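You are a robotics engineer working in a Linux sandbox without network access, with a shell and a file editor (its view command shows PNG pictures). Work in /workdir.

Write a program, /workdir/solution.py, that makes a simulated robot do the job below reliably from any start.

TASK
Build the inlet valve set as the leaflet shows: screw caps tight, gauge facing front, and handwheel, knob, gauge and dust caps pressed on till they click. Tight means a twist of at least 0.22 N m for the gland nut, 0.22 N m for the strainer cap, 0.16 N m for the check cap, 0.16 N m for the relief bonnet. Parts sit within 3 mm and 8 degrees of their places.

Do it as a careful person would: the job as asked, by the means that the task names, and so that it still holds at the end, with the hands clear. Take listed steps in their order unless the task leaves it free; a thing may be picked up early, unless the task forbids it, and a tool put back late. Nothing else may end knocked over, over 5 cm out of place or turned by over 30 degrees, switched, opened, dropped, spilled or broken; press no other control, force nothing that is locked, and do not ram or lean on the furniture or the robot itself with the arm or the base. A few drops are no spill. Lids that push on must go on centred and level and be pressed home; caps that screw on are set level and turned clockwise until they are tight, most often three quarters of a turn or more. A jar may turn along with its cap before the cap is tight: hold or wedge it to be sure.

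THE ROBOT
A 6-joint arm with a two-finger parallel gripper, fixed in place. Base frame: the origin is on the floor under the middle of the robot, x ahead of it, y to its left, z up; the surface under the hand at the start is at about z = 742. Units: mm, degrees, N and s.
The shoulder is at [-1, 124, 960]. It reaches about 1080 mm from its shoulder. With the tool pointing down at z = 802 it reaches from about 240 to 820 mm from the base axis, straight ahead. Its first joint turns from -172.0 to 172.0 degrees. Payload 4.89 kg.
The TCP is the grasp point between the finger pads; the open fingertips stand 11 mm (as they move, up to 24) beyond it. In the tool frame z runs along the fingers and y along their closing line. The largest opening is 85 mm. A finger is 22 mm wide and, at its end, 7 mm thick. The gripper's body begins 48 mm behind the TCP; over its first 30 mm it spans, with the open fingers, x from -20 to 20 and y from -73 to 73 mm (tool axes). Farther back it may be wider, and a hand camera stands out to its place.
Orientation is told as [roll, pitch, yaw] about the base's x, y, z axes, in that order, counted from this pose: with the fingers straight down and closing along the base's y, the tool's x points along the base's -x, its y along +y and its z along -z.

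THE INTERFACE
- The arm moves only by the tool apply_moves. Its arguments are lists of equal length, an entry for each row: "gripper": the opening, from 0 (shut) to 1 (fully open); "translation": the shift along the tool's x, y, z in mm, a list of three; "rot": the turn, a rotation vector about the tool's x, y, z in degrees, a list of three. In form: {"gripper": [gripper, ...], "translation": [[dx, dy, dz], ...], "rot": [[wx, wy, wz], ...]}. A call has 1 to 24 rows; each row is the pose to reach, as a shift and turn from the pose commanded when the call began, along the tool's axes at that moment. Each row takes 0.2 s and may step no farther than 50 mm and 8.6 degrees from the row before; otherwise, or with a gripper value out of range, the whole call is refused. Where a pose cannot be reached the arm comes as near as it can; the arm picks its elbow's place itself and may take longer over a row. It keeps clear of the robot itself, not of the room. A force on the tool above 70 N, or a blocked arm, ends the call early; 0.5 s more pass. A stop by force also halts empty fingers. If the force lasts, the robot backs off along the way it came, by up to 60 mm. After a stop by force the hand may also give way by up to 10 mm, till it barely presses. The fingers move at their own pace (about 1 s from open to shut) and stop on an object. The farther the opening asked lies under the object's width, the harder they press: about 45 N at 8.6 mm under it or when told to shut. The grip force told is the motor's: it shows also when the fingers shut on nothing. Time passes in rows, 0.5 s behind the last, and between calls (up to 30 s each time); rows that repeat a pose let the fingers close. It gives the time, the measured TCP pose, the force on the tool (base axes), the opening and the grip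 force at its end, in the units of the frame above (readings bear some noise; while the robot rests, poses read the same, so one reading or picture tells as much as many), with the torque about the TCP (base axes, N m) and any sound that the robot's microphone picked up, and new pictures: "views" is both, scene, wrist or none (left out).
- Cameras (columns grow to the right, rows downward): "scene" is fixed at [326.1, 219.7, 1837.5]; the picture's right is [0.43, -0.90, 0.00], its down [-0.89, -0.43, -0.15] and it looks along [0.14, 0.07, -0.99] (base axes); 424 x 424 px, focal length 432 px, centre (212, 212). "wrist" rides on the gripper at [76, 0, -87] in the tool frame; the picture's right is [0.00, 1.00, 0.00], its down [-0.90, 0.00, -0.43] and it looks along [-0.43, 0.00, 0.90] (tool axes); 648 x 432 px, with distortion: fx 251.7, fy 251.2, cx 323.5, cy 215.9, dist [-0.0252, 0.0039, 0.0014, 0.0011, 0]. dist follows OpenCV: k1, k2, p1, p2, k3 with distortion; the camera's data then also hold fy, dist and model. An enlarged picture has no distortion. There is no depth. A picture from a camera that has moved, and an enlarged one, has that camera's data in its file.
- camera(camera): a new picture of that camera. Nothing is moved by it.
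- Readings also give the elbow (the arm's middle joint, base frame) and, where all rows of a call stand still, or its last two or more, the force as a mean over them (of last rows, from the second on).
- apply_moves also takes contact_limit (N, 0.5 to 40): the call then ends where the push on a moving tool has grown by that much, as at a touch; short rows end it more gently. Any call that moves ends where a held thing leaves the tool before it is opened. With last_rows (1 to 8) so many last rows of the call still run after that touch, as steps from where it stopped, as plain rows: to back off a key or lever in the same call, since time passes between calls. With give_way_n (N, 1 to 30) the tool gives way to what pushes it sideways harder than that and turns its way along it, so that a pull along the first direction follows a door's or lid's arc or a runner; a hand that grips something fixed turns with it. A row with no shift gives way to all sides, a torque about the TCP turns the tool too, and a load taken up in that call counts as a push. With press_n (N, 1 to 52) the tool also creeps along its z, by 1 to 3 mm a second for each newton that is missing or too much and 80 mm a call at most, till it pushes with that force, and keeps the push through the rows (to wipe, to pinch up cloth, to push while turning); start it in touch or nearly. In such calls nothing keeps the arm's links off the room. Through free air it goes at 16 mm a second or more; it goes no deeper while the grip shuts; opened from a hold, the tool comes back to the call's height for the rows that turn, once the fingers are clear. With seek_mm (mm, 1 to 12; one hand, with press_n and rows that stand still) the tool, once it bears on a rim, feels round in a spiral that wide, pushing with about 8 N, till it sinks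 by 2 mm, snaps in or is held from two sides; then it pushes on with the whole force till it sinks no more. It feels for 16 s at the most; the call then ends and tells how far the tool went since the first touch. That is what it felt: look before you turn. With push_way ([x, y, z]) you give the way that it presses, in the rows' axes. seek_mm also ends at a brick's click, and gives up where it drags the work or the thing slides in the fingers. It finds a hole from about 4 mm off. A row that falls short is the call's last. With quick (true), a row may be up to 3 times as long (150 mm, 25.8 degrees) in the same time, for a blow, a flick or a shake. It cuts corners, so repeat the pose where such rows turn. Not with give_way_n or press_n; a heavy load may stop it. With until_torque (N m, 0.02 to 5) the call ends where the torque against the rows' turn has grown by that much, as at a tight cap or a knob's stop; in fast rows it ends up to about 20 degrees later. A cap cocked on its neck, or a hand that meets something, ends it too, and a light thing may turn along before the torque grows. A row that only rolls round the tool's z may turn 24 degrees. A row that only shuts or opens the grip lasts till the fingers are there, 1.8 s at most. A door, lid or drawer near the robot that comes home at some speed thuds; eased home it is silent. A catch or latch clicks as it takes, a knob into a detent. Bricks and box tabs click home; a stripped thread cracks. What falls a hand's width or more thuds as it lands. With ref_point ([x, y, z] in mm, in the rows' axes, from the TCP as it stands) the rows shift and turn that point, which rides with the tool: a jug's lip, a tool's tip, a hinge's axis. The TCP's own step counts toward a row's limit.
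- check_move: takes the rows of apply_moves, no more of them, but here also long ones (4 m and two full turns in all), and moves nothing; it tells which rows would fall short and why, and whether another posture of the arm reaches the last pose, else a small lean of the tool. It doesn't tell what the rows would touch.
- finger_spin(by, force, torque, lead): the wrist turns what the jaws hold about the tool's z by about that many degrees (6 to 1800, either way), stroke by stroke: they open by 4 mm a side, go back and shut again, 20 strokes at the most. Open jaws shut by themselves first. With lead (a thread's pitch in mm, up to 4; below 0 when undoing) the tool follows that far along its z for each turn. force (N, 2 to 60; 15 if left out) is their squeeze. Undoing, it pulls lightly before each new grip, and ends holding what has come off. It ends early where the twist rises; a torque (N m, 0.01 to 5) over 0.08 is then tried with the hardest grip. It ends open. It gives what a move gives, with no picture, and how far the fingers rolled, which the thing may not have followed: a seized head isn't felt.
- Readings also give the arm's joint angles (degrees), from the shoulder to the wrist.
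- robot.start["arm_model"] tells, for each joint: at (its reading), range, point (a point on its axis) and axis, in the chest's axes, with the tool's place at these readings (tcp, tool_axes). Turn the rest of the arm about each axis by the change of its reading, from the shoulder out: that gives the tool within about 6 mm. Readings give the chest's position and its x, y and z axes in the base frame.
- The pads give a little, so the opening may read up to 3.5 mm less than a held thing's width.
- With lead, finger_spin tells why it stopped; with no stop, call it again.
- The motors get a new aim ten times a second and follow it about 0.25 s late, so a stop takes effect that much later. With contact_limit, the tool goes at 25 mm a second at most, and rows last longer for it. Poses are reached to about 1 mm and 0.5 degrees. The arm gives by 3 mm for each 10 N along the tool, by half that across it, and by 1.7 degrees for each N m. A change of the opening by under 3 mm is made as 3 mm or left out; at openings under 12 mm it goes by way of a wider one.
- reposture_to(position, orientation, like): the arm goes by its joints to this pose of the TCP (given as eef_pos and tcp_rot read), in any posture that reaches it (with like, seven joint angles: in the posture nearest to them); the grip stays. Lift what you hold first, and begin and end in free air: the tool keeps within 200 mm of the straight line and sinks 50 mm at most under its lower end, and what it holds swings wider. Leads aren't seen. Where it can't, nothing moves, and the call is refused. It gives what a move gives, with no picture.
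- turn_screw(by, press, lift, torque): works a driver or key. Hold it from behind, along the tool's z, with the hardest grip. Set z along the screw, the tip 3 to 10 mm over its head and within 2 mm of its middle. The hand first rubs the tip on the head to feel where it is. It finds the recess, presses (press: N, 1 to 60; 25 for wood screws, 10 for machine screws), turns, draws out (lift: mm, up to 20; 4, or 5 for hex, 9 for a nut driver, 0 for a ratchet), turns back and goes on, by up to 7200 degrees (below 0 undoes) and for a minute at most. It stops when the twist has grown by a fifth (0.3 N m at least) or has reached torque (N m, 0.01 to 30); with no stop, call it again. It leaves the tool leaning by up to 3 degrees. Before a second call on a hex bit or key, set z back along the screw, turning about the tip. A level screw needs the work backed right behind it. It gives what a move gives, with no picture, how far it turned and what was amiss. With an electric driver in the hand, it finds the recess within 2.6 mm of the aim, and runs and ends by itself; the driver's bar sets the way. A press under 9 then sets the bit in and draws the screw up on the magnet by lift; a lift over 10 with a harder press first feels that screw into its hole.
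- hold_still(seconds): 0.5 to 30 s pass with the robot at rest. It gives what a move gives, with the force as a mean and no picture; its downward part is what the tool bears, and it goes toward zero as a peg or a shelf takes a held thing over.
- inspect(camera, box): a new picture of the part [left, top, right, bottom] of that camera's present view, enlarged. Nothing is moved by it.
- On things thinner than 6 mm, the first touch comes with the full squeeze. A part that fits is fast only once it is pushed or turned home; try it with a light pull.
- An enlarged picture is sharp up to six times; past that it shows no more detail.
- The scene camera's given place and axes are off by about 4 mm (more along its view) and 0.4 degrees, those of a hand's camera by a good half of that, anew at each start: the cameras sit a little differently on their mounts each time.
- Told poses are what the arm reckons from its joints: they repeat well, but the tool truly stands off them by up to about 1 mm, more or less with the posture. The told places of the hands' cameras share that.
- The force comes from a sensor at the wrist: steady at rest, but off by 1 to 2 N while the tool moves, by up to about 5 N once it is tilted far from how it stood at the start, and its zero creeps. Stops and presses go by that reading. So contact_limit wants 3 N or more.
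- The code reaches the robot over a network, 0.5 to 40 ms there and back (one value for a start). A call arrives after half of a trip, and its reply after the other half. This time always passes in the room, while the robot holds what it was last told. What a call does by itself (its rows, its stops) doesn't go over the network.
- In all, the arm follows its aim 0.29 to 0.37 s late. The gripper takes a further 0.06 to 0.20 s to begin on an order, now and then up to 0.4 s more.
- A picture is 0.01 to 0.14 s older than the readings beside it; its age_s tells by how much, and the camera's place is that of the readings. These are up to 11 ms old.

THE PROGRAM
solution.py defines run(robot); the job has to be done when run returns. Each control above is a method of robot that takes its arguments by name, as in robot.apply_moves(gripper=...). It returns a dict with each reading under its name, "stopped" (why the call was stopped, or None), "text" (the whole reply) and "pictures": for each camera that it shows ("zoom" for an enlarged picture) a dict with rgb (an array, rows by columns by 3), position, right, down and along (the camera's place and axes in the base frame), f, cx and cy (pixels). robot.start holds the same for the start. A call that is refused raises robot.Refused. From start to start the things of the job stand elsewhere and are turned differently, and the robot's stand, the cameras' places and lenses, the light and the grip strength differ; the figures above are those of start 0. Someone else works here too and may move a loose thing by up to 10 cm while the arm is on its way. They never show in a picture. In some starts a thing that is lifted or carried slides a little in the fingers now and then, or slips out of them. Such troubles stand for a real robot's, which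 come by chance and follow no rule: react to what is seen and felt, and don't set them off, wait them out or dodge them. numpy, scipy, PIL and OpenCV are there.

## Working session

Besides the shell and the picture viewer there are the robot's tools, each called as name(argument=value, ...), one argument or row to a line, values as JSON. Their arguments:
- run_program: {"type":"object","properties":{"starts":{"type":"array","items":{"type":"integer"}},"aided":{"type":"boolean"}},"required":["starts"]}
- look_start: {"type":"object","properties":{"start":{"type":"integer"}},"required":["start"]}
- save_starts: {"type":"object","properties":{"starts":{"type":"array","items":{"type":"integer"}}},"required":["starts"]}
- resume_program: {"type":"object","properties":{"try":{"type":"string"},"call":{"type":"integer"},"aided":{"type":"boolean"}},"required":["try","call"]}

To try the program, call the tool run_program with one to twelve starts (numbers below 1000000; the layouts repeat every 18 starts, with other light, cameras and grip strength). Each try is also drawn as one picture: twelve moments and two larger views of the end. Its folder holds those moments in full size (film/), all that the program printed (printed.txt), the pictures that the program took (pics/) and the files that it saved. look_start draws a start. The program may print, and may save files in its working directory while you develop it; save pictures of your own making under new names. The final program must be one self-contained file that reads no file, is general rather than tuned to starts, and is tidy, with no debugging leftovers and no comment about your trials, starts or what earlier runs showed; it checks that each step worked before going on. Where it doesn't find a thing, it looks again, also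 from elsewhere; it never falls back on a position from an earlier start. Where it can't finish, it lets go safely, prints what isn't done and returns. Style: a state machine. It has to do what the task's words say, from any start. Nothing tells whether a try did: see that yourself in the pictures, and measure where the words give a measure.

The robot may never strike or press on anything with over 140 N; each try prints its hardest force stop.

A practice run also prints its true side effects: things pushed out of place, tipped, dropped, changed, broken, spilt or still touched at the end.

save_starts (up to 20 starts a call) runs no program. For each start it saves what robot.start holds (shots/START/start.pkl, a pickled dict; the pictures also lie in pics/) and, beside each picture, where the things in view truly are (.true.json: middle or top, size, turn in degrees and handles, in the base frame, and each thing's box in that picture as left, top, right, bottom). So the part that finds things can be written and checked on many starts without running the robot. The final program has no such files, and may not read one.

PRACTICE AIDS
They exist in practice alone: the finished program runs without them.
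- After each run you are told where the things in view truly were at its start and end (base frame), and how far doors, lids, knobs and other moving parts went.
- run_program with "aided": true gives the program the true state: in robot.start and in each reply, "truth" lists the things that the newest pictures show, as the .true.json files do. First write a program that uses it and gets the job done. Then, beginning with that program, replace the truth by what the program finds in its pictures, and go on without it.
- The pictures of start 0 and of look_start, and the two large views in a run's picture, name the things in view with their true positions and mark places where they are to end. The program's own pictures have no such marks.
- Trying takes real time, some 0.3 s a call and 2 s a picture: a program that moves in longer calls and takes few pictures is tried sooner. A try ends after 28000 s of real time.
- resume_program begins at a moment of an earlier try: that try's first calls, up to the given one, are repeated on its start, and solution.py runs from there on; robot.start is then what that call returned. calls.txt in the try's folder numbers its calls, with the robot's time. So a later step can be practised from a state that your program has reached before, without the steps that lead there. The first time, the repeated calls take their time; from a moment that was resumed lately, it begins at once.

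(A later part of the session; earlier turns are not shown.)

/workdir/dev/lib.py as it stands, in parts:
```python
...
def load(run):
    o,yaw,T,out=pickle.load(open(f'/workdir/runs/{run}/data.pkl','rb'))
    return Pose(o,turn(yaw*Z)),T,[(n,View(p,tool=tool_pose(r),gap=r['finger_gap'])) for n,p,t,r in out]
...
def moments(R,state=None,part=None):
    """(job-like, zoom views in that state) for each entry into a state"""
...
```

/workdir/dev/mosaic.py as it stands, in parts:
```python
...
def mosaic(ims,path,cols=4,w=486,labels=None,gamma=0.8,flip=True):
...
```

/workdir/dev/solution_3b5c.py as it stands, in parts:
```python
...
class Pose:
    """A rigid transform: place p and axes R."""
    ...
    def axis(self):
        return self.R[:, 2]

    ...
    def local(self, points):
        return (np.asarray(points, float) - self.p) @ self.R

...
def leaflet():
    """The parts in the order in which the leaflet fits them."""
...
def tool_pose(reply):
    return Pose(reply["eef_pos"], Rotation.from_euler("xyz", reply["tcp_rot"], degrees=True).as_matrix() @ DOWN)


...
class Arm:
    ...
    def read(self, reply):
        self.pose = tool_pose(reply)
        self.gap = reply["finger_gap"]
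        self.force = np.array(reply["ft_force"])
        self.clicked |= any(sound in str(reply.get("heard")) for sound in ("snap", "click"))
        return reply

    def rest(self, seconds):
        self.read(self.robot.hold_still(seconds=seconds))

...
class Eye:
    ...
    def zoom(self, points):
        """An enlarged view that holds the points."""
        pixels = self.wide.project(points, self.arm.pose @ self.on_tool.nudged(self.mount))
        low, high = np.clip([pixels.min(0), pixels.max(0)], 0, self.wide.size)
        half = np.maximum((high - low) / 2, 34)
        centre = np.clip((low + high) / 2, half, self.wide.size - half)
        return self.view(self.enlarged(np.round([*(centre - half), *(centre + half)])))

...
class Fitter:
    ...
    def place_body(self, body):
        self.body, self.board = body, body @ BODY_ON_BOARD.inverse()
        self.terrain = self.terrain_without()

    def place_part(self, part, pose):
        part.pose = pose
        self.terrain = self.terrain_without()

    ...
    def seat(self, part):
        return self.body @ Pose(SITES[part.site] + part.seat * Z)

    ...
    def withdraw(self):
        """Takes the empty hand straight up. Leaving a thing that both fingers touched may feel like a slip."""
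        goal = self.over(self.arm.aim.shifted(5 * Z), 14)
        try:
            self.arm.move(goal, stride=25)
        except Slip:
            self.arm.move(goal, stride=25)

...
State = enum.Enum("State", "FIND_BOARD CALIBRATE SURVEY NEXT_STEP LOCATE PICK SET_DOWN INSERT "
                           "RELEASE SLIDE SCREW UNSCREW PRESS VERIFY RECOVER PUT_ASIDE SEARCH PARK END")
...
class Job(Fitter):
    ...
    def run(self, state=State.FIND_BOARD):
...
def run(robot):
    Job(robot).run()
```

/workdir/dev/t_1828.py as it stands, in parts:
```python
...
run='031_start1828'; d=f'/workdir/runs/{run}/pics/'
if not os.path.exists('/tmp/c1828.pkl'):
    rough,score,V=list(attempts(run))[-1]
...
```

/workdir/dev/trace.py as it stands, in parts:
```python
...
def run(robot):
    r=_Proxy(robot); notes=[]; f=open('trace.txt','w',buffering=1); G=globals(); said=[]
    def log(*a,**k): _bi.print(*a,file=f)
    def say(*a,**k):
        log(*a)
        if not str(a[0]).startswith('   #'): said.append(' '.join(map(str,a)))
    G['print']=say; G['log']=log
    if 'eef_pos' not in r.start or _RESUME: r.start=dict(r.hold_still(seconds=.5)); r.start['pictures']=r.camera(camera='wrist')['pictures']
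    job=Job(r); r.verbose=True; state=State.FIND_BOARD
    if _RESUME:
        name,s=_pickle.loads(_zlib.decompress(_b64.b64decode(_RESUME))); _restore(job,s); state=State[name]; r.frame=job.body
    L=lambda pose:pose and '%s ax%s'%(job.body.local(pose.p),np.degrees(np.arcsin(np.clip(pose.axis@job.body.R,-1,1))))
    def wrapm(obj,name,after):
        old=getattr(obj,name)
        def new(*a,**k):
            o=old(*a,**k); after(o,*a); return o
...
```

```bash
cd /workdir && ./build final && ./py - <<'E'
from dev.lib import *
R=[r for f in glob.glob('runs/032*/probes.pkl') for r in pickle.load(open(f,'rb'))]
print(len(R),'probes; absent',sum(not r[2] for r in R),'wrong',sum(r[3]!=('NEXT_STEP' if r[2] else 'SEARCH') for r in R))
for p in leaflet():
    s='%-16s'%p.name
    for there in(True,False):
        E=[np.array(r[4]) for r in R if r[0]==p.name and r[2]==there]
        a=[e[:,0].max() for e in E]; b=[e[e[:,1]>-2.5,0].max(initial=-9) for e in E]
        s+=' | %s n%-2d any %.2f..%.2f  allowed %.2f..%.2f'%('-+'[there],len(E),min(a),max(a),min(b),max(b))
    print(s)
E
./py dev/t_1828.py; ./py dev/t_margin.py 032; grep -n hold_still runs/031_start1824/calls.txt; ls runs/031_start1824/pics | grep png | awk -F_ '$1>480 && $1<600' | tr '\n' ' '; sed -n 440,510p runs/031_start1824/calls.txt | tr '\n' ';'
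```

```text
320 probes; absent 225 wrong 0
seat bush        | + n5  any 1.27..1.47  allowed 1.27..1.47 | - n15 any -0.61..-0.29  allowed -0.61..-0.29
strainer basket  | + n5  any 1.04..1.19  allowed 1.04..1.19 | - n15 any -0.66..-0.55  allowed -0.66..-0.55
check poppet     | + n5  any 1.64..1.71  allowed 1.64..1.71 | - n15 any -0.61..-0.35  allowed -0.61..-0.35
relief piston    | + n5  any 1.58..1.72  allowed 1.58..1.72 | - n15 any -0.49..-0.29  allowed -0.49..-0.29
tap spindle      | + n5  any 1.04..1.20  allowed 1.04..1.20 | - n10 any -0.18..-0.01  allowed -0.18..-0.01
filter seal      | + n5  any 1.22..1.38  allowed 1.22..1.38 | - n10 any -0.71..0.00  allowed -0.75..-0.66
gauge seal       | + n5  any 1.43..1.59  allowed 1.43..1.59 | - n15 any 0.00..0.00  allowed -0.77..-0.59
check spring     | + n5  any 0.87..0.97  allowed 0.87..0.97 | - n10 any 0.04..0.10  allowed 0.04..0.10
relief spring    | + n5  any 0.92..1.04  allowed 0.92..1.04 | - n10 any -0.56..-0.38  allowed -0.56..-0.38
spring collar    | + n5  any 1.00..1.11  allowed 1.00..1.11 | - n10 any 0.18..0.37  allowed 0.13..0.27
gland nut        | + n5  any 1.11..1.30  allowed 1.11..1.30 | - n10 any 0.05..0.20  allowed 0.05..0.20
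strainer cap     | + n5  any 1.35..1.52  allowed 1.35..1.52 | - n10 any -0.03..0.14  allowed -0.03..0.14
check cap        | + n5  any 1.52..1.64  allowed 1.52..1.64 | - n10 any 0.04..0.21  allowed 0.04..0.21
relief bonnet    | + n5  any 1.08..1.17  allowed 1.08..1.17 | - n10 any 0.13..0.25  allowed 0.13..0.25
handwheel        | + n5  any 1.64..1.80  allowed 1.64..1.80 | - n10 any -0.64..-0.55  allowed -0.64..-0.55
test knob        | + n5  any 1.57..1.71  allowed 1.57..1.71 | - n10 any -0.57..-0.30  allowed -0.57..-0.30
pressure gauge   | + n5  any 0.92..1.26  allowed 0.92..1.26 | - n10 any -0.26..0.10  allowed -0.26..0.10
blue dust cap    | + n5  any 1.48..1.62  allowed 1.48..1.62 | - n15 any -0.01..0.14  allowed -0.01..0.14
red dust cap     | + n5  any 1.49..1.67  allowed 1.49..1.67 | - n15 any -0.05..0.25  allowed -0.05..0.17
cast [ 0.   -0.01]
  presence -0.73 [ 0.32 -0.24 -1.03] tilt 0.4
  presence 0.00 [ 0.06 -0.14 -6.53] tilt 2.1
  presence 0.00 [ 0.06 -0.14 -6.53] tilt 2.1
(303, 305) -> None
  presence -0.72 [ 0.59  0.23 -1.2 ] tilt 0.4
  presence 0.00 [ 0.31  0.43 -6.72] tilt 1.8
  presence 0.00 [ 0.31  0.43 -6.72] tilt 1.8
(668, 670) -> None
seat bush        locate 1.98..2.14 mark 1.97..2.22 pres 1.33..1.47 F 3.9 aside 0.8 high -0.28..0.18 tilt 0.2
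strainer basket  locate 1.87..1.94 mark 1.86..2.01 pres 1.15..1.25 F 3.4 aside 0.5 high -0.60..0.45 tilt 0.3
check poppet     locate 2.04..2.11 mark 2.12..2.16 pres 1.62..1.73 F 4.0 aside 0.7 high -0.45..0.33 tilt 0.3
relief piston    locate 1.95..2.16 mark 1.88..2.27 pres 1.60..1.74 F 3.7 aside 0.8 high -0.32..0.43 tilt 0.2
tap spindle      locate 2.01..2.15 mark 2.02..2.26 pres 1.11..1.26 F 3.4 aside 0.9 high -0.55..0.09 tilt 0.4
filter seal      locate 2.12..2.19 mark 2.16..2.27 pres 1.33..1.47 F 13.1 aside 1.6 high -0.27..1.99 tilt 4.1
gauge seal       locate 2.12..2.24 mark 2.15..2.26 pres 1.51..1.61 F 3.1 aside 1.0 high -0.85..-0.11 tilt 0.4
check spring     locate 1.73..1.90 mark 1.76..1.91 pres 0.89..1.00 F 4.2 aside 1.1 high -0.33..0.33 tilt 0.3
relief spring    locate 2.07..2.12 mark 2.01..2.08 pres 0.98..1.13 F 4.2 aside 1.0 high 0.18..0.41 tilt 0.5
spring collar    locate 2.17..2.21 mark 2.17..2.21 pres 1.08..1.14 F 4.3 aside 1.6 high -1.08..0.06 tilt 0.3
gland nut        locate 2.07..2.17 mark 2.23..2.25 pres 1.15..1.34 F 10.1 aside 0.2 high -0.35..0.07 tilt 0.4
strainer cap     locate 1.95..2.08 mark 2.09..2.19 pres 1.37..1.56 F 10.5 aside 0.5 high 0.10..0.80 tilt 0.6
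check cap        locate 2.11..2.12 mark 2.19..2.21 pres 1.62..1.67 F 9.7 aside 0.5 high 0.10..1.20 tilt 0.5
relief bonnet    locate 1.80..2.15 mark 1.75..2.17 pres 1.13..1.22 F 8.7 aside 0.6 high -0.01..0.42 tilt 0.3
handwheel        locate 2.18..2.33 mark 2.28..2.34 pres 1.63..1.82 F 34.4 aside 1.1 high 0.48..0.92 tilt 1.0
test knob        locate 2.17..2.24 mark 2.30..2.35 pres 1.50..1.74 F 33.5 aside 0.7 high 0.04..0.49 tilt 0.3
pressure gauge   locate 2.07..2.15 mark 1.66..2.12 pres 1.40..1.49 F 31.8 aside 0.5 high -0.66..0.16 tilt 0.1
blue dust cap    locate 2.10..2.16 mark 2.18..2.23 pres 1.45..1.62 F 22.8 aside 0.9 high -1.03..-0.42 tilt 0.3
red dust cap     locate 2.15..2.23 mark 2.16..2.21 pres 1.48..1.67 F 27.5 aside 1.0 high -1.22..-0.44 tilt 0.6
Counter({('PRESS', 'snap'): 25})
start2003 second press handwheel; start2012 second press test knob
17:17 41.5 s hold_still
103:103 174.2 s hold_still
512:512 1118.8 s hold_still
488_zoom.png 490_zoom.png 492_zoom.png 494_zoom.png 496_zoom.png 498_zoom.png 500_zoom.png 511_zoom.png 517_zoom.png 519_zoom.png 521_zoom.png 531_zoom.png 537_zoom.png 539_zoom.png 541_zoom.png 547_zoom.png 548_zoom.png 561_zoom.png 562_zoom.png 577_zoom.png 579_zoom.png 581_zoom.png 583_zoom.png 585_zoom.png 592_zoom.png 593_zoom.png 440 950.0 s finger_spin;441 972.2 s finger_spin;442 973.5 s apply_moves;443 975.4 s apply_moves;444 977.4 s apply_moves;445 977.4 s inspect;446 979.4 s apply_moves;447 979.4 s inspect;448 982.3 s apply_moves;449 982.4 s inspect;450 984.3 s apply_moves;451 984.3 s inspect;452 987.2 s apply_moves;453 987.2 s inspect;454 989.1 s apply_moves;455 989.1 s inspect;456 999.3 s apply_moves;457 999.3 s inspect;458 1000.9 s apply_moves;459 1002.0 s apply_moves;460 1003.0 s apply_moves;461 1004.1 s apply_moves;462 1007.0 s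 apply_moves;463 1008.9 s apply_moves;464 1010.6 s apply_moves;465 1016.2 s apply_moves;466 1018.7 s apply_moves;467 1018.8 s inspect;468 1021.2 s apply_moves;469 1023.4 s apply_moves;470 1025.1 s apply_moves;471 1027.2 s apply_moves;472 1031.7 s apply_moves;473 1031.7 s inspect;474 1033.6 s apply_moves;475 1033.7 s inspect;476 1041.4 s apply_moves;477 1041.4 s inspect;478 1043.0 s apply_moves;479 1044.0 s apply_moves;480 1045.1 s apply_moves;481 1048.4 s apply_moves;482 1050.3 s apply_moves;483 1052.0 s apply_moves;484 1057.7 s apply_moves;485 1059.9 s apply_moves;486 1060.0 s inspect;487 1062.3 s apply_moves;488 1064.4 s apply_moves;489 1065.9 s apply_moves;490 1068.2 s apply_moves;491 1073.3 s apply_moves;492 1073.3 s inspect;493 1075.2 s apply_moves;494 1075.2 s inspect;495 1079.1 s apply_moves;496 1079.1 s inspect;497 1080.7 s apply_moves;498 1083.8 s apply_moves;499 1085.7 s apply_moves;500 1087.4 s apply_moves;501 1091.4 s apply_moves;502 1091.4 s inspect;503 1092.2 s inspect;504 1094.4 s apply_moves;505 1098.2 s apply_moves;506 1100.9 s apply_moves;507 1102.3 s apply_moves;508 1107.9 s apply_moves;509 1109.2 s apply_moves;510 1114.9 s apply_moves;
```

```bash
cd /workdir && ./py - <<'E'
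from dev.t_cal import *
ims=[];L=[]
fs={num(f):f for f in glob.glob('runs/030_start1803/pics/*zoom.png')}
print([n for n in sorted(fs) if 472<n<615])
single=[n for n in sorted(fs) if 560<n<=611][-12:]
for run,ns in(('031_start1824',(537,541,547,548,561,562)),('030_start1803',single)):
    for n in ns:
        im=cv2.imread(f'runs/{run}/pics/{n:03d}_zoom.png')[...,::-1]; ims.append(im); L.append(f'{run[-4:]} #{n}')
mosaic(ims,'/tmp/v/y.png',6,300,L,gamma=.7)
E
cat runs/030_start1803/printed.txt
```

```text
[484, 486, 488, 490, 492, 494, 498, 507, 508, 509, 510, 511, 512, 514, 515, 516, 517, 518, 519, 521, 522, 523, 524, 525, 526, 528, 529, 530, 531, 532, 533, 536, 537, 538, 539, 540, 541, 545, 547, 550, 556, 562, 563, 564, 565, 566, 567, 569, 570, 571, 572, 573, 574, 576, 577, 578, 579, 580, 581, 583, 584, 585, 586, 587, 588, 592, 593, 594, 595, 596, 597, 599, 601, 603, 610, 611]
check spring, INSERT: the part slipped out of the fingers
relief bonnet, SET_DOWN: the part slipped out of the fingers
relief bonnet, SET_DOWN: the part doesn't sit in the fingers as it was taken
The valve set is built.
```

View /tmp/v/y.png

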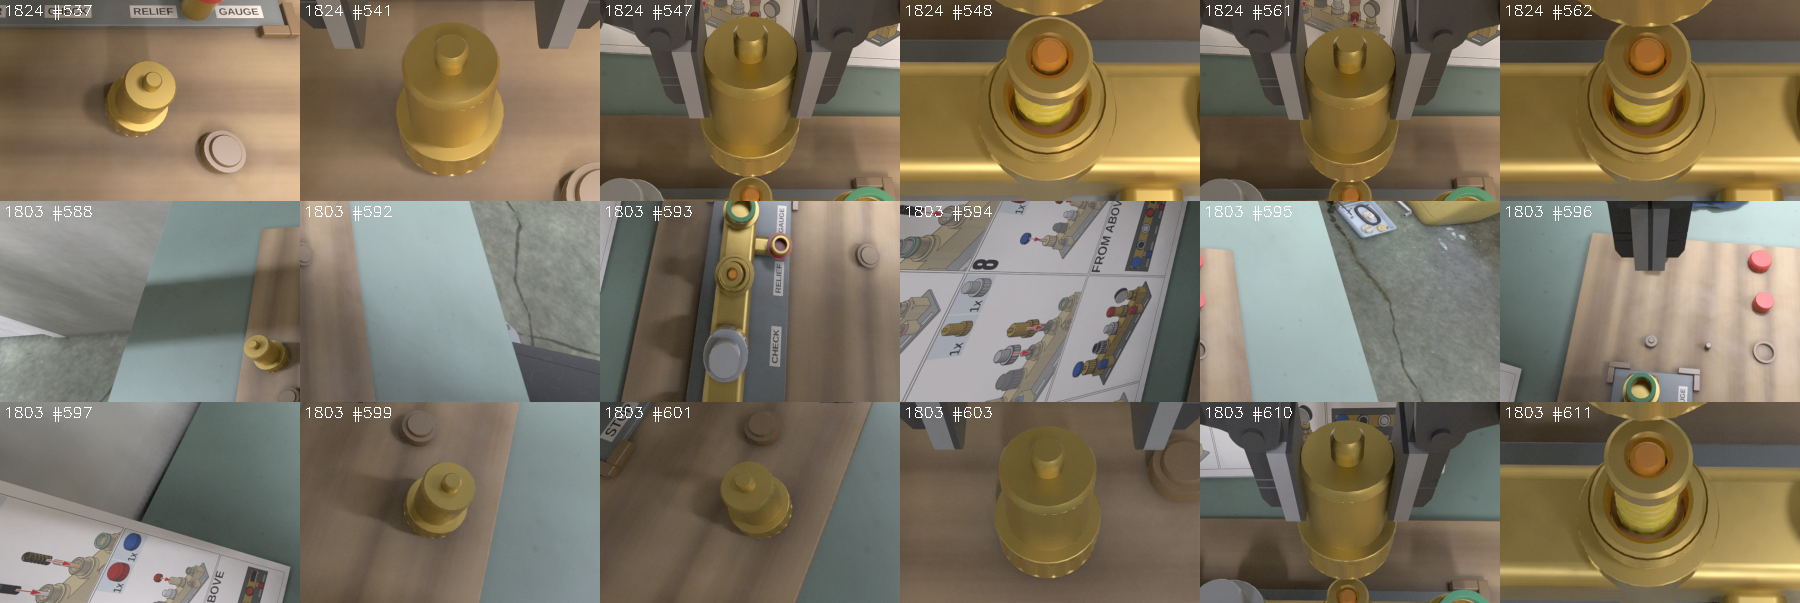

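```bash
cd /workdir && ./build final && md5sum solution.py && diff dev/solution_3b5c.py solution.py; awk 'length>120' solution.py | wc -l
```

```text
d15cd21827d2783c4d8c63339bd7a896  solution.py
942,943c942,943
<         rating, pose = best_first(found)[0]
<         return pose if rating > 0.58 else None
---
>         # Nothing can lie below its seat; a fit that ends there has caught the port's own rims.
>         return next((pose for rating, pose in best_first(found) if rating > 0.58 and pose.p[2] > seat.p[2] - 2.5), None)
948c948
<         Its edges and its colour speak for it; edges that it should hide speak against it.
---
>         Its colour speaks for it and so, if that shows, do its edges; edges that it should hide speak against it.
965c965
<             marks.append(edges.mean() + colour - np.mean(unhidden or 0))
---
>             marks.append(colour + min(edges.mean(), 2 * colour) - np.mean(unhidden or 0))
0
```

run_program(
  starts=[1828,1809],
)

```text
start 1828: the program ran to its end; ended at 1482 s after 699 calls; force stops 0; side effects: none; picture: runs/033_start1828/film.png
truly, at the start (base frame, mm): seat bush middle [317.0, 490.0, 758.0], turned 162.0 degrees; tap spindle middle [409.0, 346.0, 764.0], turned 45.0 degrees; strainer basket middle [462.0, 442.0, 767.0], turned 149.0 degrees; fibre seal middle [522.0, 343.0, 762.0], turned -47.0 degrees; fibre seal middle [657.0, 195.0, 762.0], turned -47.0 degrees; check poppet middle [382.0, 509.0, 767.0], turned -67.0 degrees; check spring middle [623.0, 324.0, 764.0], turned -140.0 degrees; relief piston middle [636.0, 125.0, 776.0], turned 51.0 degrees; relief spring middle [693.0, 10.0, 755.0], turned -143.0 degrees; spring collar middle [839.0, 219.0, 763.0], turned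 -47.0 degrees; gland nut middle [360.0, 435.0, 764.0], turned -97.0 degrees; tap handwheel middle [467.0, 625.0, 757.0], turned -47.0 degrees; strainer cap middle [514.0, 573.0, 769.0], turned -47.0 degrees; check cap middle [589.0, 269.0, 769.0], turned -47.0 degrees; relief bonnet middle [725.0, 189.0, 768.0], turned 46.0 degrees; test knob middle [821.0, 35.0, 758.0], turned 34.0 degrees
truly, at the end (base frame, mm): fibre seal middle [793.0, 276.0, 819.0], turned -18.0 degrees; gland nut middle [615.0, 471.0, 816.0], turned -116.0 degrees; tap handwheel middle [615.0, 472.0, 857.0], turned -47.0 degrees; strainer cap middle [660.0, 423.0, 820.0], turned -44.0 degrees; check cap middle [704.0, 374.0, 821.0], turned -43.0 degrees; relief bonnet middle [749.0, 325.0, 834.0], turned -84.0 degrees; test knob middle [749.0, 325.0, 865.0], turned 71.0 degrees; pressure gauge middle [794.0, 277.0, 846.0], turned -47.0 degrees; dust cap middle [604.0, 416.0, 801.0], turned -32.0 degrees; dust cap middle [737.0, 270.0, 801.0], turned -47.0 degrees; valve body middle [696.0, 366.0, 783.0], turned -48.0 degrees; valve kit board middle [660.0, 333.0, 753.0], turned -48.0 degrees; valve set leaflet middle [894.0, 505.0, 871.0], turned -50.0 degrees
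seat bush, PICK: the part has moved
pressure gauge, INSERT: the part doesn't go in
The valve set is built.

start 1809: the program ran to its end; ended at 1292 s after 609 calls; force stops 0; side effects: none; picture: runs/033_start1809/film.png
truly, at the start (base frame, mm): seat bush middle [410.0, 366.0, 758.0], turned -10.0 degrees; tap spindle middle [369.0, 401.0, 776.0], turned 128.0 degrees; strainer basket middle [759.0, 366.0, 767.0], turned 89.0 degrees; fibre seal middle [498.0, 335.0, 762.0], turned -54.0 degrees; fibre seal middle [614.0, 172.0, 762.0], turned -54.0 degrees; check poppet middle [475.0, 508.0, 767.0], turned -70.0 degrees; check spring middle [613.0, 276.0, 764.0], turned -144.0 degrees; relief piston middle [747.0, 113.0, 776.0], turned -62.0 degrees; relief spring middle [646.0, 232.0, 767.0], turned -70.0 degrees; spring collar middle [798.0, 174.0, 763.0], turned -54.0 degrees; gland nut middle [414.0, 508.0, 765.0], turned -60.0 degrees; tap handwheel middle [458.0, 627.0, 757.0], turned -176.0 degrees; strainer cap middle [518.0, 564.0, 769.0], turned -54.0 degrees; check cap middle [556.0, 254.0, 770.0], turned -54.0 degrees; relief bonnet middle [662.0, 18.0, 768.0], turned 47.0 degrees; test knob middle [757.0, -27.0, 758.0], turned -54.0 degrees
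truly, at the end (base frame, mm): fibre seal middle [759.0, 236.0, 819.0], turned -54.0 degrees; gland nut middle [606.0, 451.0, 816.0], turned -69.0 degrees; tap handwheel middle [606.0, 452.0, 857.0], turned -175.0 degrees; strainer cap middle [644.0, 398.0, 821.0], turned -56.0 degrees; check cap middle [683.0, 344.0, 822.0], turned -45.0 degrees; relief bonnet middle [721.0, 290.0, 834.0], turned -81.0 degrees; test knob middle [721.0, 290.0, 865.0], turned -54.0 degrees; pressure gauge middle [760.0, 237.0, 846.0], turned -54.0 degrees; dust cap middle [587.0, 398.0, 801.0], turned -79.0 degrees; dust cap middle [703.0, 237.0, 801.0], turned -54.0 degrees; valve body middle [673.0, 337.0, 783.0], turned -54.0 degrees; valve kit board middle [634.0, 309.0, 753.0], turned -54.0 degrees; valve set leaflet middle [964.0, 403.0, 871.0], turned -50.0 degrees
The valve set is built.
```

```bash
cd /workdir && cat > dev/hook_1828.py <<'E'
_S={}
def _HOOK(job,st):
    if not _S:
        _S[0]=1; job.arm.rest(.5); job.arm.aim=job.arm.pose
        job.place_body(Pose(BODYP,BODYR)); job.eye.mount=np.array(MOUNT); job.cast=np.array([0,-.01]); job.calibrated=True; job.surveys=1
        for p in job.parts[:6]: p.done=True; job.place_part(p,job.seat(p))
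        job.part=job.parts[6]; job.part.setbacks=1; job.withdraw()
        return State.VERIFY
    if st is State.NEXT_STEP and job.parts[6].done: print('EXP seal verified'); raise _Halt
E
./py - <<'E'
import pickle
p,R,m=pickle.load(open('/tmp/c1828.pkl','rb'))
s=open('dev/hook_1828.py').read().replace('BODYP',str(p.tolist())).replace('BODYR',str(R.tolist())).replace('MOUNT',str(m.tolist()))
open('dev/hook_1828.py','w').write(s)
from dev.t_cal import *
fs={num(f):f for f in glob.glob('runs/033_start1828/pics/*zoom.png')}
pairs=[n for n in sorted(fs) if n-1 in fs and n-2 not in fs and n+1 not in fs][-4:-2]
ns=[k for n in pairs for k in(n-1,n)]+[n for n in sorted(fs) if n>pairs[-1]][:1]
mosaic([cv2.imread(fs[n])[...,::-1] for n in ns],'/tmp/v/y.png',5,360,ns,gamma=.7)
E
./build hook=dev/hook_1828.py
```

```text
(no output)
```

View /tmp/v/y.png

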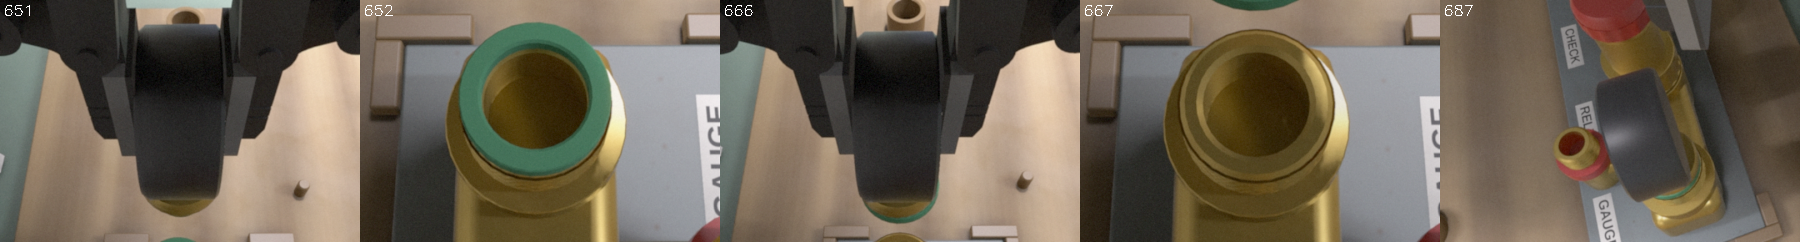

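resume_program(
  try="031_start1828",
  call=269,
)

```text
start 1828: the program crashed; ended at 424 s after 0 calls; force stops 0; side effects: none; picture: runs/034_start1828/film.png
truly, at the start (base frame, mm): seat bush middle [317.0, 490.0, 758.0], turned 162.0 degrees; tap spindle middle [409.0, 346.0, 764.0], turned 45.0 degrees; strainer basket middle [462.0, 442.0, 767.0], turned 149.0 degrees; fibre seal middle [522.0, 343.0, 762.0], turned -47.0 degrees; fibre seal middle [657.0, 195.0, 762.0], turned -47.0 degrees; check poppet middle [382.0, 509.0, 767.0], turned -67.0 degrees; check spring middle [623.0, 324.0, 764.0], turned -140.0 degrees; relief piston middle [636.0, 125.0, 776.0], turned 51.0 degrees; relief spring middle [693.0, 10.0, 755.0], turned -143.0 degrees; spring collar middle [839.0, 219.0, 763.0], turned -47.0 degrees; gland nut middle [360.0, 435.0, 764.0], turned -97.0 degrees; tap handwheel middle [467.0, 625.0, 757.0], turned -47.0 degrees; strainer cap middle [514.0, 573.0, 769.0], turned -47.0 degrees; check cap middle [589.0, 269.0, 769.0], turned -47.0 degrees; relief bonnet middle [725.0, 189.0, 768.0], turned 46.0 degrees; test knob middle [821.0, 35.0, 758.0], turned 34.0 degrees
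truly, at the end (base frame, mm): tap spindle middle [615.0, 471.0, 832.0], turned 45.0 degrees; strainer basket middle [659.0, 423.0, 815.0], turned 148.0 degrees; fibre seal middle [660.0, 422.0, 819.0], turned -48.0 degrees; fibre seal middle [758.0, 217.0, 760.0], turned -39.0 degrees; check poppet middle [704.0, 374.0, 815.0], turned -61.0 degrees; check spring middle [623.0, 324.0, 764.0], turned -140.0 degrees; relief piston middle [749.0, 325.0, 824.0], turned 51.0 degrees; spring collar middle [839.0, 219.0, 763.0], turned -47.0 degrees; gland nut middle [360.0, 435.0, 764.0], turned -97.0 degrees; tap handwheel middle [467.0, 625.0, 757.0], turned -47.0 degrees; strainer cap middle [514.0, 573.0, 769.0], turned -47.0 degrees; check cap middle [589.0, 269.0, 769.0], turned -47.0 degrees; relief bonnet middle [725.0, 189.0, 768.0], turned 46.0 degrees; pressure gauge middle [933.0, 116.0, 793.0], turned -47.0 degrees; dust cap middle [412.0, 574.0, 759.0], turned -47.0 degrees; valve body middle [695.0, 366.0, 783.0], turned -47.0 degrees
Traceback (most recent call last):
  File "solution.py", line 2024, in run
    job=Job(r); r.verbose=True; state=State.FIND_BOARD
  File "solution.py", line 1639, in __init__
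    super().__init__(robot)
    ~~~~~~~~~~~~~~~~^^^^^^^
  File "solution.py", line 1417, in __init__
    self.eye = Eye(self.arm)
               ~~~^^^^^^^^^^
  File "solution.py", line 1151, in __init__
    self.wide = View(arm.robot.start["pictures"]["wrist"])
                     ~~~~~~~~~~~~~~~~~~~~~~~~~~~^^^^^^^^^
KeyError: 'wrist'
```

```bash
cd /workdir && sed -i "s/if 'eef_pos' not in r.start or _RESUME:/if 'eef_pos' not in r.start or _RESUME or 'wrist' not in r.start['pictures']:/" dev/trace.py && ./build hook=dev/hook_1828.py && sed -n 596,650p runs/033_start1828/calls.txt | tr '\n' ';'; echo; ./py - <<'E'
from dev.lib import *
import os
for run in sorted(os.path.basename(d) for a in('021','022','032') for d in glob.glob('runs/'+a+'*')):
    R=Run(run)
    for j in moments(R,'INSERT'):
        L=[l for l in R.log if j.n<l[0]<=j.n1 and ('contact_limit' in l[2] or 'seek_mm' in l[2])]
        if L and (len(L)>1 or j.part.name=='pressure gauge'):
            h=lambda l:(tool_pose(l[3])@j.held).p[2]-j.seat(j.part).p[2]
            print(run[4:],j.part.name,' | '.join('%s%.1f F%s'%('seek ' if 'seek_mm' in l[2] else '',h(l),np.round(l[3]['ft_force']).astype(int)) for l in L))
E
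```

```text
596 1290.6 s inspect;597 1297.2 s apply_moves;598 1297.2 s inspect;599 1298.8 s apply_moves;600 1301.8 s apply_moves;601 1303.6 s apply_moves;602 1305.3 s apply_moves;603 1310.5 s apply_moves;604 1310.5 s inspect;605 1311.4 s inspect;606 1313.5 s apply_moves;607 1316.0 s apply_moves;608 1317.4 s apply_moves;609 1324.3 s apply_moves;610 1325.3 s apply_moves;611 1326.8 s apply_moves;612 1344.0 s apply_moves;613 1345.1 s apply_moves;614 1346.5 s apply_moves;615 1349.0 s hold_still;616 1351.5 s apply_moves;617 1353.4 s apply_moves;618 1353.4 s inspect;619 1354.3 s inspect;620 1356.4 s apply_moves;621 1357.5 s apply_moves;622 1358.5 s apply_moves;623 1359.5 s apply_moves;624 1361.8 s apply_moves;625 1363.1 s apply_moves;626 1364.3 s apply_moves;627 1365.6 s apply_moves;628 1366.8 s apply_moves;629 1368.1 s apply_moves;630 1369.3 s apply_moves;631 1370.5 s apply_moves;632 1371.8 s apply_moves;633 1373.0 s apply_moves;634 1374.5 s apply_moves;635 1375.9 s apply_moves;636 1378.0 s apply_moves;637 1383.7 s apply_moves;638 1384.8 s apply_moves;639 1384.8 s inspect;640 1386.6 s apply_moves;641 1386.7 s inspect;642 1392.1 s apply_moves;643 1392.1 s inspect;644 1394.0 s apply_moves;645 1394.0 s inspect;646 1397.6 s apply_moves;647 1397.6 s inspect;648 1399.1 s apply_moves;649 1401.2 s apply_moves;650 1403.0 s apply_moves;
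start108 relief spring 21.9 F[ 0 -1  1] | 0.0 F[1 0 4]
start108 gland nut 28.9 F[1 0 0] | 4.9 F[0 0 1]
start108 relief bonnet 23.7 F[0 0 0] | 5.2 F[ 0  0 -1]
start108 pressure gauge 0.6 F[-1  0  5]
start109 relief spring 21.6 F[0 0 0] | -0.6 F[0 0 2]
start109 gland nut 27.4 F[ 0  0 -1] | 4.2 F[0 0 0]
start109 relief bonnet 23.7 F[ 1  0 -2] | 4.8 F[ 1  0 -3]
start109 pressure gauge 0.8 F[1 0 0]
start111 relief spring 21.8 F[1 0 0] | -1.0 F[1 0 1]
start111 gland nut 28.3 F[0 0 0] | 4.8 F[0 1 1]
start111 relief bonnet 23.8 F[ 0  0 -1] | 4.9 F[ 0  0 -2]
start111 handwheel 5.7 F[0 0 0] | 1.7 F[3 2 5]
start111 pressure gauge 5.9 F[0 1 1]
start114 relief spring 21.8 F[1 0 1] | -0.4 F[0 0 3]
start114 gland nut 28.3 F[1 0 0] | 4.7 F[1 0 1]
start114 relief bonnet 23.8 F[ 0 -1 -1] | 4.6 F[ 0 -1 -2]
start114 pressure gauge 1.1 F[0 0 1]
start115 relief spring 21.6 F[0 0 0] | -0.2 F[0 0 2]
start115 gland nut 28.2 F[ 0  0 -1] | 5.0 F[0 0 0]
start115 relief bonnet 23.7 F[ 1 -1 -2] | 5.4 F[ 2  0 -4]
start115 pressure gauge 1.0 F[0 0 0]
start117 relief spring 21.8 F[0 0 1] | -0.7 F[0 0 3]
start117 gland nut 28.6 F[1 0 0] | 4.7 F[1 0 1]
start117 relief bonnet 24.3 F[ 0  0 -1] | 5.5 F[ 0 -1 -2]
start117 pressure gauge 0.7 F[0 0 1]
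start118 relief spring 24.0 F[-1  0  1] | 0.5 F[-1  0  0]
start118 gland nut 28.0 F[-1  0  0] | 5.3 F[-1  0  0]
start118 relief bonnet 45.8 F[-1  0  2] | 45.5 F[0 0 1] | seek 28.1 F[-1  1  2] | 28.1 F[0 1 1] | seek 18.0 F[-1  0  2] | 18.0 F[0 0 1]
start118 relief bonnet 24.2 F[-1  1 -1] | 18.0 F[-1  0 -2] | 18.0 F[-1 -1  0] | seek 17.9 F[-2 -1  1] | 17.9 F[-2  0  1] | seek 17.8 F[-2  0  2] | 17.8 F[-2  0  0]
start118 relief bonnet 24.6 F[0 0 0] | 18.2 F[ 0 -1 -2] | 18.2 F[-1 -1  0] | seek 18.1 F[ 0 -1  1] | 18.1 F[0 0 1] | seek 17.5 F[-12  -4  10] | 17.5 F[-6 -2  2]
start118 relief bonnet 24.0 F[-1  1 -2] | 17.6 F[0 0 1] | 17.6 F[0 0 1] | seek 17.6 F[0 0 2] | 17.6 F[0 1 1] | seek 16.9 F[-12  -4  10] | 16.9 F[-6 -2  2]
start118 handwheel 6.2 F[0 0 0] | 2.0 F[0 2 3]
start118 pressure gauge 1.1 F[-1  0  2]
start124 relief spring 22.0 F[0 0 0] | -0.2 F[0 0 3]
start124 gland nut 28.1 F[-1 -1 -1] | 10.4 F[ 0  0 -3] | 10.4 F[0 0 0] | seek 10.3 F[0 1 0] | 10.3 F[0 0 0] | seek 10.3 F[-1  0  1] | 10.3 F[0 0 0]
start124 gland nut 33.4 F[ 0  0 -1] | 9.8 F[0 0 0]
start124 relief bonnet 23.9 F[-1 -1 -1] | 5.1 F[-2  0  0]
start124 handwheel 2.7 F[ 2  3 -3] | -1.2 F[3 0 2]
start124 pressure gauge 1.1 F[-1 -1  1]
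start200 relief spring 21.8 F[0 1 0] | 0.1 F[0 0 4]
start200 gland nut 28.3 F[1 1 0] | 4.8 F[ 1  1 -2]
start200 relief bonnet 24.1 F[ 2  0 -1] | 4.6 F[ 1 -1 -3]
start200 pressure gauge 0.7 F[1 0 0]
start202 relief spring 22.4 F[-1 -1  1] | -0.7 F[0 0 2]
start202 gland nut 28.4 F[0 1 0] | 4.4 F[-1  0  1]
start202 relief bonnet 23.4 F[ 0  0 -1] | 5.2 F[ 0  0 -2]
start202 pressure gauge 1.0 F[-1 -1  2]
start203 relief spring 21.7 F[0 0 0] | -0.5 F[0 0 3]
start203 gland nut 28.4 F[ 0 -1  0] | 4.8 F[ 0  0 -2]
start203 relief bonnet 23.8 F[ 0  0 -1] | 4.9 F[-1  0 -2]
start203 pressure gauge 0.9 F[ 0 -1  1]
start206 relief spring 22.5 F[0 0 1] | 0.5 F[0 0 1]
start206 gland nut 27.9 F[0 0 0] | 4.8 F[0 0 1]
start206 relief bonnet 23.9 F[ 0  1 -1] | 4.9 F[ 1  0 -2]
start206 handwheel 7.8 F[0 1 1] | 2.0 F[3 1 8]
start206 pressure gauge 0.6 F[0 0 2]
start209 relief spring 21.8 F[-1  0  0] | -0.4 F[0 0 2]
start209 gland nut 28.6 F[ 0  0 -1] | 4.9 F[ 0 -1 -1]
start209 relief bonnet 24.6 F[ 0  0 -2] | 5.0 F[ 0 -1 -3]
start209 handwheel 5.4 F[ 1  0 -1] | 1.7 F[0 0 1]
start209 pressure gauge 1.1 F[-1  0  0]
start210 relief spring 21.4 F[-1  0  0] | -0.8 F[0 1 1]
start210 gland nut 28.8 F[-1  0 -1] | 5.3 F[0 0 0]
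start210 relief bonnet 23.6 F[ 0  0 -2] | 4.7 F[-1  0 -3]
start210 pressure gauge 0.7 F[0 0 0]
start211 relief spring 21.7 F[1 0 0] | -0.6 F[0 0 3]
start211 gland nut 28.9 F[ 1  0 -1] | 5.3 F[ 0  0 -3]
start211 relief bonnet 22.5 F[ 0  1 -2] | 5.1 F[ 0  0 -3]
start211 pressure gauge 0.9 F[0 1 0]
start212 relief spring 22.0 F[0 0 0] | -0.7 F[0 0 2]
start212 gland nut 28.3 F[ 0  0 -1] | 4.4 F[ 0  0 -2]
start212 strainer cap 9.2 F[0 0 0] | 5.0 F[0 0 0]
start212 relief bonnet 24.3 F[ 0  0 -2] | 5.2 F[-1  0  0]
start212 pressure gauge 0.7 F[-1  0  4]
start2000 relief spring 21.9 F[0 0 0] | -0.3 F[-1  0  3]
start2000 gland nut 27.9 F[-1  0 -1] | 4.4 F[0 0 0]
start2000 relief bonnet 23.1 F[-1  0 -2] | 4.9 F[-1  0  0]
start2000 pressure gauge 1.1 F[-1  1  0]
start2003 relief spring 21.8 F[0 0 1] | 0.0 F[0 1 4]
start2003 gland nut 28.8 F[1 1 0] | 5.4 F[1 1 1]
start2003 relief bonnet 23.8 F[ 1  1 -1] | 4.5 F[ 1  1 -1]
start2003 pressure gauge 0.9 F[0 1 2]
start2006 relief spring 22.2 F[ 0  1 -1] | -0.8 F[0 0 0]
start2006 gland nut 28.8 F[ 0  0 -1] | 5.5 F[0 1 0]
start2006 relief bonnet 23.9 F[ 0  0 -2] | 4.4 F[ 0 -1 -3]
start2006 pressure gauge 1.1 F[0 0 0]
start2009 relief spring 22.0 F[0 0 0] | -0.4 F[0 0 0]
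start2009 gland nut 28.2 F[ 0  1 -2] | 4.9 F[0 0 0]
start2009 relief bonnet 24.0 F[ 0  0 -2] | 4.7 F[ 1  1 -3]
start2009 pressure gauge 1.1 F[0 1 0]
start2012 seat bush 15.6 F[0 0 0] | 7.5 F[-1  0  3]
start2012 relief spring 22.4 F[ 0  0 -1] | -0.3 F[0 1 2]
start2012 gland nut 28.4 F[ 0  0 -1] | 4.4 F[0 1 0]
start2012 relief bonnet 24.1 F[ 1  1 -1] | 5.3 F[0 1 0]
start2012 pressure gauge 0.9 F[0 2 1]
```

resume_program(
  try="031_start1828",
  call=269,
)

```text
start 1828: the program ran to its end; ended at 1110 s after 431 calls; force stops 0; side effects: none; picture: runs/035_start1828/film.png
truly, at the start (base frame, mm): seat bush middle [317.0, 490.0, 758.0], turned 162.0 degrees; tap spindle middle [409.0, 346.0, 764.0], turned 45.0 degrees; strainer basket middle [462.0, 442.0, 767.0], turned 149.0 degrees; fibre seal middle [522.0, 343.0, 762.0], turned -47.0 degrees; fibre seal middle [657.0, 195.0, 762.0], turned -47.0 degrees; check poppet middle [382.0, 509.0, 767.0], turned -67.0 degrees; check spring middle [623.0, 324.0, 764.0], turned -140.0 degrees; relief piston middle [636.0, 125.0, 776.0], turned 51.0 degrees; relief spring middle [693.0, 10.0, 755.0], turned -143.0 degrees; spring collar middle [839.0, 219.0, 763.0], turned -47.0 degrees; gland nut middle [360.0, 435.0, 764.0], turned -97.0 degrees; tap handwheel middle [467.0, 625.0, 757.0], turned -47.0 degrees; strainer cap middle [514.0, 573.0, 769.0], turned -47.0 degrees; check cap middle [589.0, 269.0, 769.0], turned -47.0 degrees; relief bonnet middle [725.0, 189.0, 768.0], turned 46.0 degrees; test knob middle [821.0, 35.0, 758.0], turned 34.0 degrees
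truly, at the end (base frame, mm): tap spindle middle [615.0, 471.0, 832.0], turned 45.0 degrees; strainer basket middle [659.0, 423.0, 815.0], turned 148.0 degrees; fibre seal middle [660.0, 422.0, 819.0], turned -48.0 degrees; fibre seal middle [758.0, 217.0, 760.0], turned -39.0 degrees; check poppet middle [704.0, 374.0, 815.0], turned -61.0 degrees; check spring middle [623.0, 324.0, 764.0], turned -140.0 degrees; relief piston middle [749.0, 325.0, 824.0], turned 51.0 degrees; relief spring middle [693.0, 10.0, 755.0], turned -143.0 degrees; spring collar middle [839.0, 219.0, 763.0], turned -47.0 degrees; gland nut middle [360.0, 435.0, 764.0], turned -97.0 degrees; tap handwheel middle [467.0, 625.0, 757.0], turned -47.0 degrees; strainer cap middle [514.0, 573.0, 769.0], turned -47.0 degrees; check cap middle [589.0, 269.0, 769.0], turned -47.0 degrees; relief bonnet middle [725.0, 189.0, 768.0], turned 46.0 degrees; test knob middle [821.0, 35.0, 758.0], turned 34.0 degrees; pressure gauge middle [933.0, 116.0, 793.0], turned -47.0 degrees
gauge seal, PICK: no hold brings the part any further
gauge seal, PICK: no hold brings the part any further
gauge seal, PICK: no hold brings the part any further
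gauge seal, PICK: no hold brings the part any further
gauge seal, PICK: no hold brings the part any further
gauge seal, PICK: no hold brings the part any further
gauge seal, PICK: no hold brings the part any further
gauge seal, PICK: no hold brings the part any further
gauge seal, PICK: no hold brings the part any further
gauge seal, PICK: no hold brings the part any further
Not done: gauge seal, check spring, relief spring, spring collar, gland nut, strainer cap, check cap, relief bonnet, handwheel, test knob, pressure gauge, blue dust cap, red dust cap
```

```bash
cd /workdir && ./build final && grep -m6 -E "cands|survey|presence" runs/035_start1828/trace.txt | cut -c1-260; ./py - <<'E'
from dev.lib import *
R=Run('035_start1828'); ims=[]
for j in list(moments(R,'LOCATE'))[:3]:
    ims+=[v.rgb for v in j.get()]
mosaic(ims,'/tmp/v/y.png',3,500,gamma=.7)
for j in list(moments(R,'PICK'))[:4]: print(j.board.local(j.part.pose.p),j.part.pose.axis@j.board.R)
E
cat dev/hook_plate.py; cat dev/t_mc.py; cat dev/t_slips.py
```

```text
  presence -0.71 [6, 8] [132.3  -0.   64.9] ax[-0.3  0.4 89.5]
  presence -0.07 [6, 8] [132.2  -0.   60. ] ax[-2.6  0.1 87.4]
  presence -0.07 [6, 8] [132.2  -0.   60. ] ax[-2.6  0.1 87.4]
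  survey gauge seal [153.  -65.9   7.6] ax[-8.3 -4.3 80.6]; check spring [-17.8 -93.3   0.6] ax[ 0.  0. 90.]; relief spring [ 259.9 -252.5  -14.3] ax[ 0.  0. 90.]; spring collar [205.   -5.3   9.2] ax[ 0.  0. 90.]; gland nut [-276.4 -212.1    0.5] ax[ 0.  0. 9
  cands [47, 49] 1.86 [152.8 -66.    6.8] ax[-10.   -7.8  77.3] | 1.85 [152.7 -66.3   7.2] ax[-8.1 -4.7 80.6] | 0.93 [160.3 -62.6  25.3] ax[56.2 33.8  0. ]
  survey gauge seal [152.8 -66.2   7.4] ax[-9.4 -4.2 79.7]; check spring [-17.8 -93.4   0.6] ax[ 0.  0. 90.]; relief spring [ 261.  -252.7  -10.4] ax[ 0.  0. 90.]; spring collar [204.9  -5.3   9.3] ax[ 0.  0. 90.]; gland nut [-276.9 -212.2    0.2] ax[ 0.  0. 9
[152.82  89.03   6.79] [-0.17 -0.14  0.98]
[152.86  88.98   6.16] [-0.16 -0.08  0.98]
[152.87  89.11   6.32] [-0.16 -0.09  0.98]
[152.77  89.35   6.29] [-0.17 -0.14  0.98]
_S={}
_GREY=('seat bush','strainer basket','check poppet','check spring','strainer cap','check cap')
def _HOOK(job,st):
    arm=job.arm; part=job.part
    if not _S:
        rng=np.random.default_rng(int(abs(job.robot.start['pictures']['scene']['position'][0])*10))
        _S['todo']={n:rng.uniform(38,62) for n in _GREY}
        old=job.carry_to_body
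        def carry(goal):
            y=_S['todo'].pop(job.part.name,None)
            if not y: return old(goal)
            old(goal.shifted(-(y+job.body.local(goal.p)[1])*job.board.R[:,1]-25*Z))
            o=arm.opening; arm.grip(arm.gap+8); arm.grip(o); raise Slip('EXP dropped')
        job.carry_to_body=carry
    if st is State.LOCATE and 'cut' not in _S:
        _S['cut']=1
        for p in job.parts:
            if p.name not in _GREY: p.done=p.fastened=True; p.site='inlet'
    if st is State.RECOVER and part.setbacks>4:
        print('EXP GIVE UP',part.name)
        t=job.robot.truth[part.name][0]; c=np.array(t['centre']); log('EXP true',job.body.local(c),t.get('tilt'))
        job.load=None; job.withdraw()
        try: job.look_round(c,c[2]+135,c+ball_skin(part.shape.bound+22),0)
        except Setback: pass
        part.pose=Pose(c-part.shape.middle); part.done=part.fastened=True; part.site='inlet'
        if part.name=='check poppet': job.parts[7].done=job.parts[7].fastened=True; job.parts[7].site='inlet'
        job.terrain=job.terrain_without()
        return State.NEXT_STEP
from dev.lib import *
P=pickle.load(open('dev/poses.pkl','rb')); rng=np.random.default_rng(int(sys.argv[1])); N=int(sys.argv[2])
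for idx in [int(a) for a in sys.argv[3:]] or range(18):
    res={}
    for tilt in [0,*leaflet()[idx].shape.sides(),180]:
      for rep in range(N):
        poses,B=P[rng.choice(STARTS)]; B=Pose(*B); body=B@BODY_ON_BOARD; parts=leaflet()
        for k,(p,q) in enumerate(zip(parts,poses)):
            p.pose=Pose(*q)
            if k<idx: p.pose=body@Pose(SITES[p.site]+p.seat*Z); p.done=True
        p=parts[idx]; j=Job.__new__(Job); j.parts,j.body,j.board=parts,body,B; T=j.terrain_without(p); seat=j.seat(p)
        if tilt==180 and p.reversible or tilt==0 and rep>1: continue
        while 1:
            spot=B([rng.uniform(-400,400),rng.uniform(-150,100),0]); spot[2]=T.height(spot)
            p.pose=p.shape.resting(turn(rng.uniform(0,360)*Z)@turn(tilt*X),spot)
            if spot[2]<B.p[2]+.5 and T.lift(p.pose(p.shape.bulk))<.5: break
        p.pose=right_way_up(p,p.pose); s=''
        for k in range(5):
            plan=next(Planner(T).plans(p,seat),None)
            if plan is None: s+='X%s'%np.round(B.local(p.pose.p)[:2]).astype(int); break
            p.pose=right_way_up(p,plan[3]); final=length(p.pose.p-seat.p)<1
            s+='i' if final else 'u' if p.pose.axis[2]>.7 else 'l'
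            if final: break
        res.setdefault(round(tilt),[]).append(s)
    print(p.name,'|'.join(' %d: %s '%(t,' '.join(r)) for t,r in res.items()),flush=True)
from dev.lib import *
import os
for run in sorted(os.path.basename(d) for a in sys.argv[1:] for d in glob.glob('/workdir/runs/'+a+'*')):
    R=Run(run); M=list(moments(R))
    for l in R.log:
        if l[1]=='apply_moves' and 'left the tool' in str(l[3].get('stopped')):
            j=[m for m in M if m.n<l[0]][-1]; P=[m for m in M if m.n>l[0] and m.state=='PICK']; t0=R.by[j.n][3]['time']
            print(run,j.state,j.part.name,'after %.1fs at'%(l[3]['time']-t0),np.round(j.body.local(l[3]['eef_pos'])),'found',P and (np.round(j.body.local(P[0].part.pose.p)),round(P[0].part.pose.axis[2],1)),'surveys',P and sum(m.state=='SURVEY' for m in M if l[0]<m.n<P[0].n))
```

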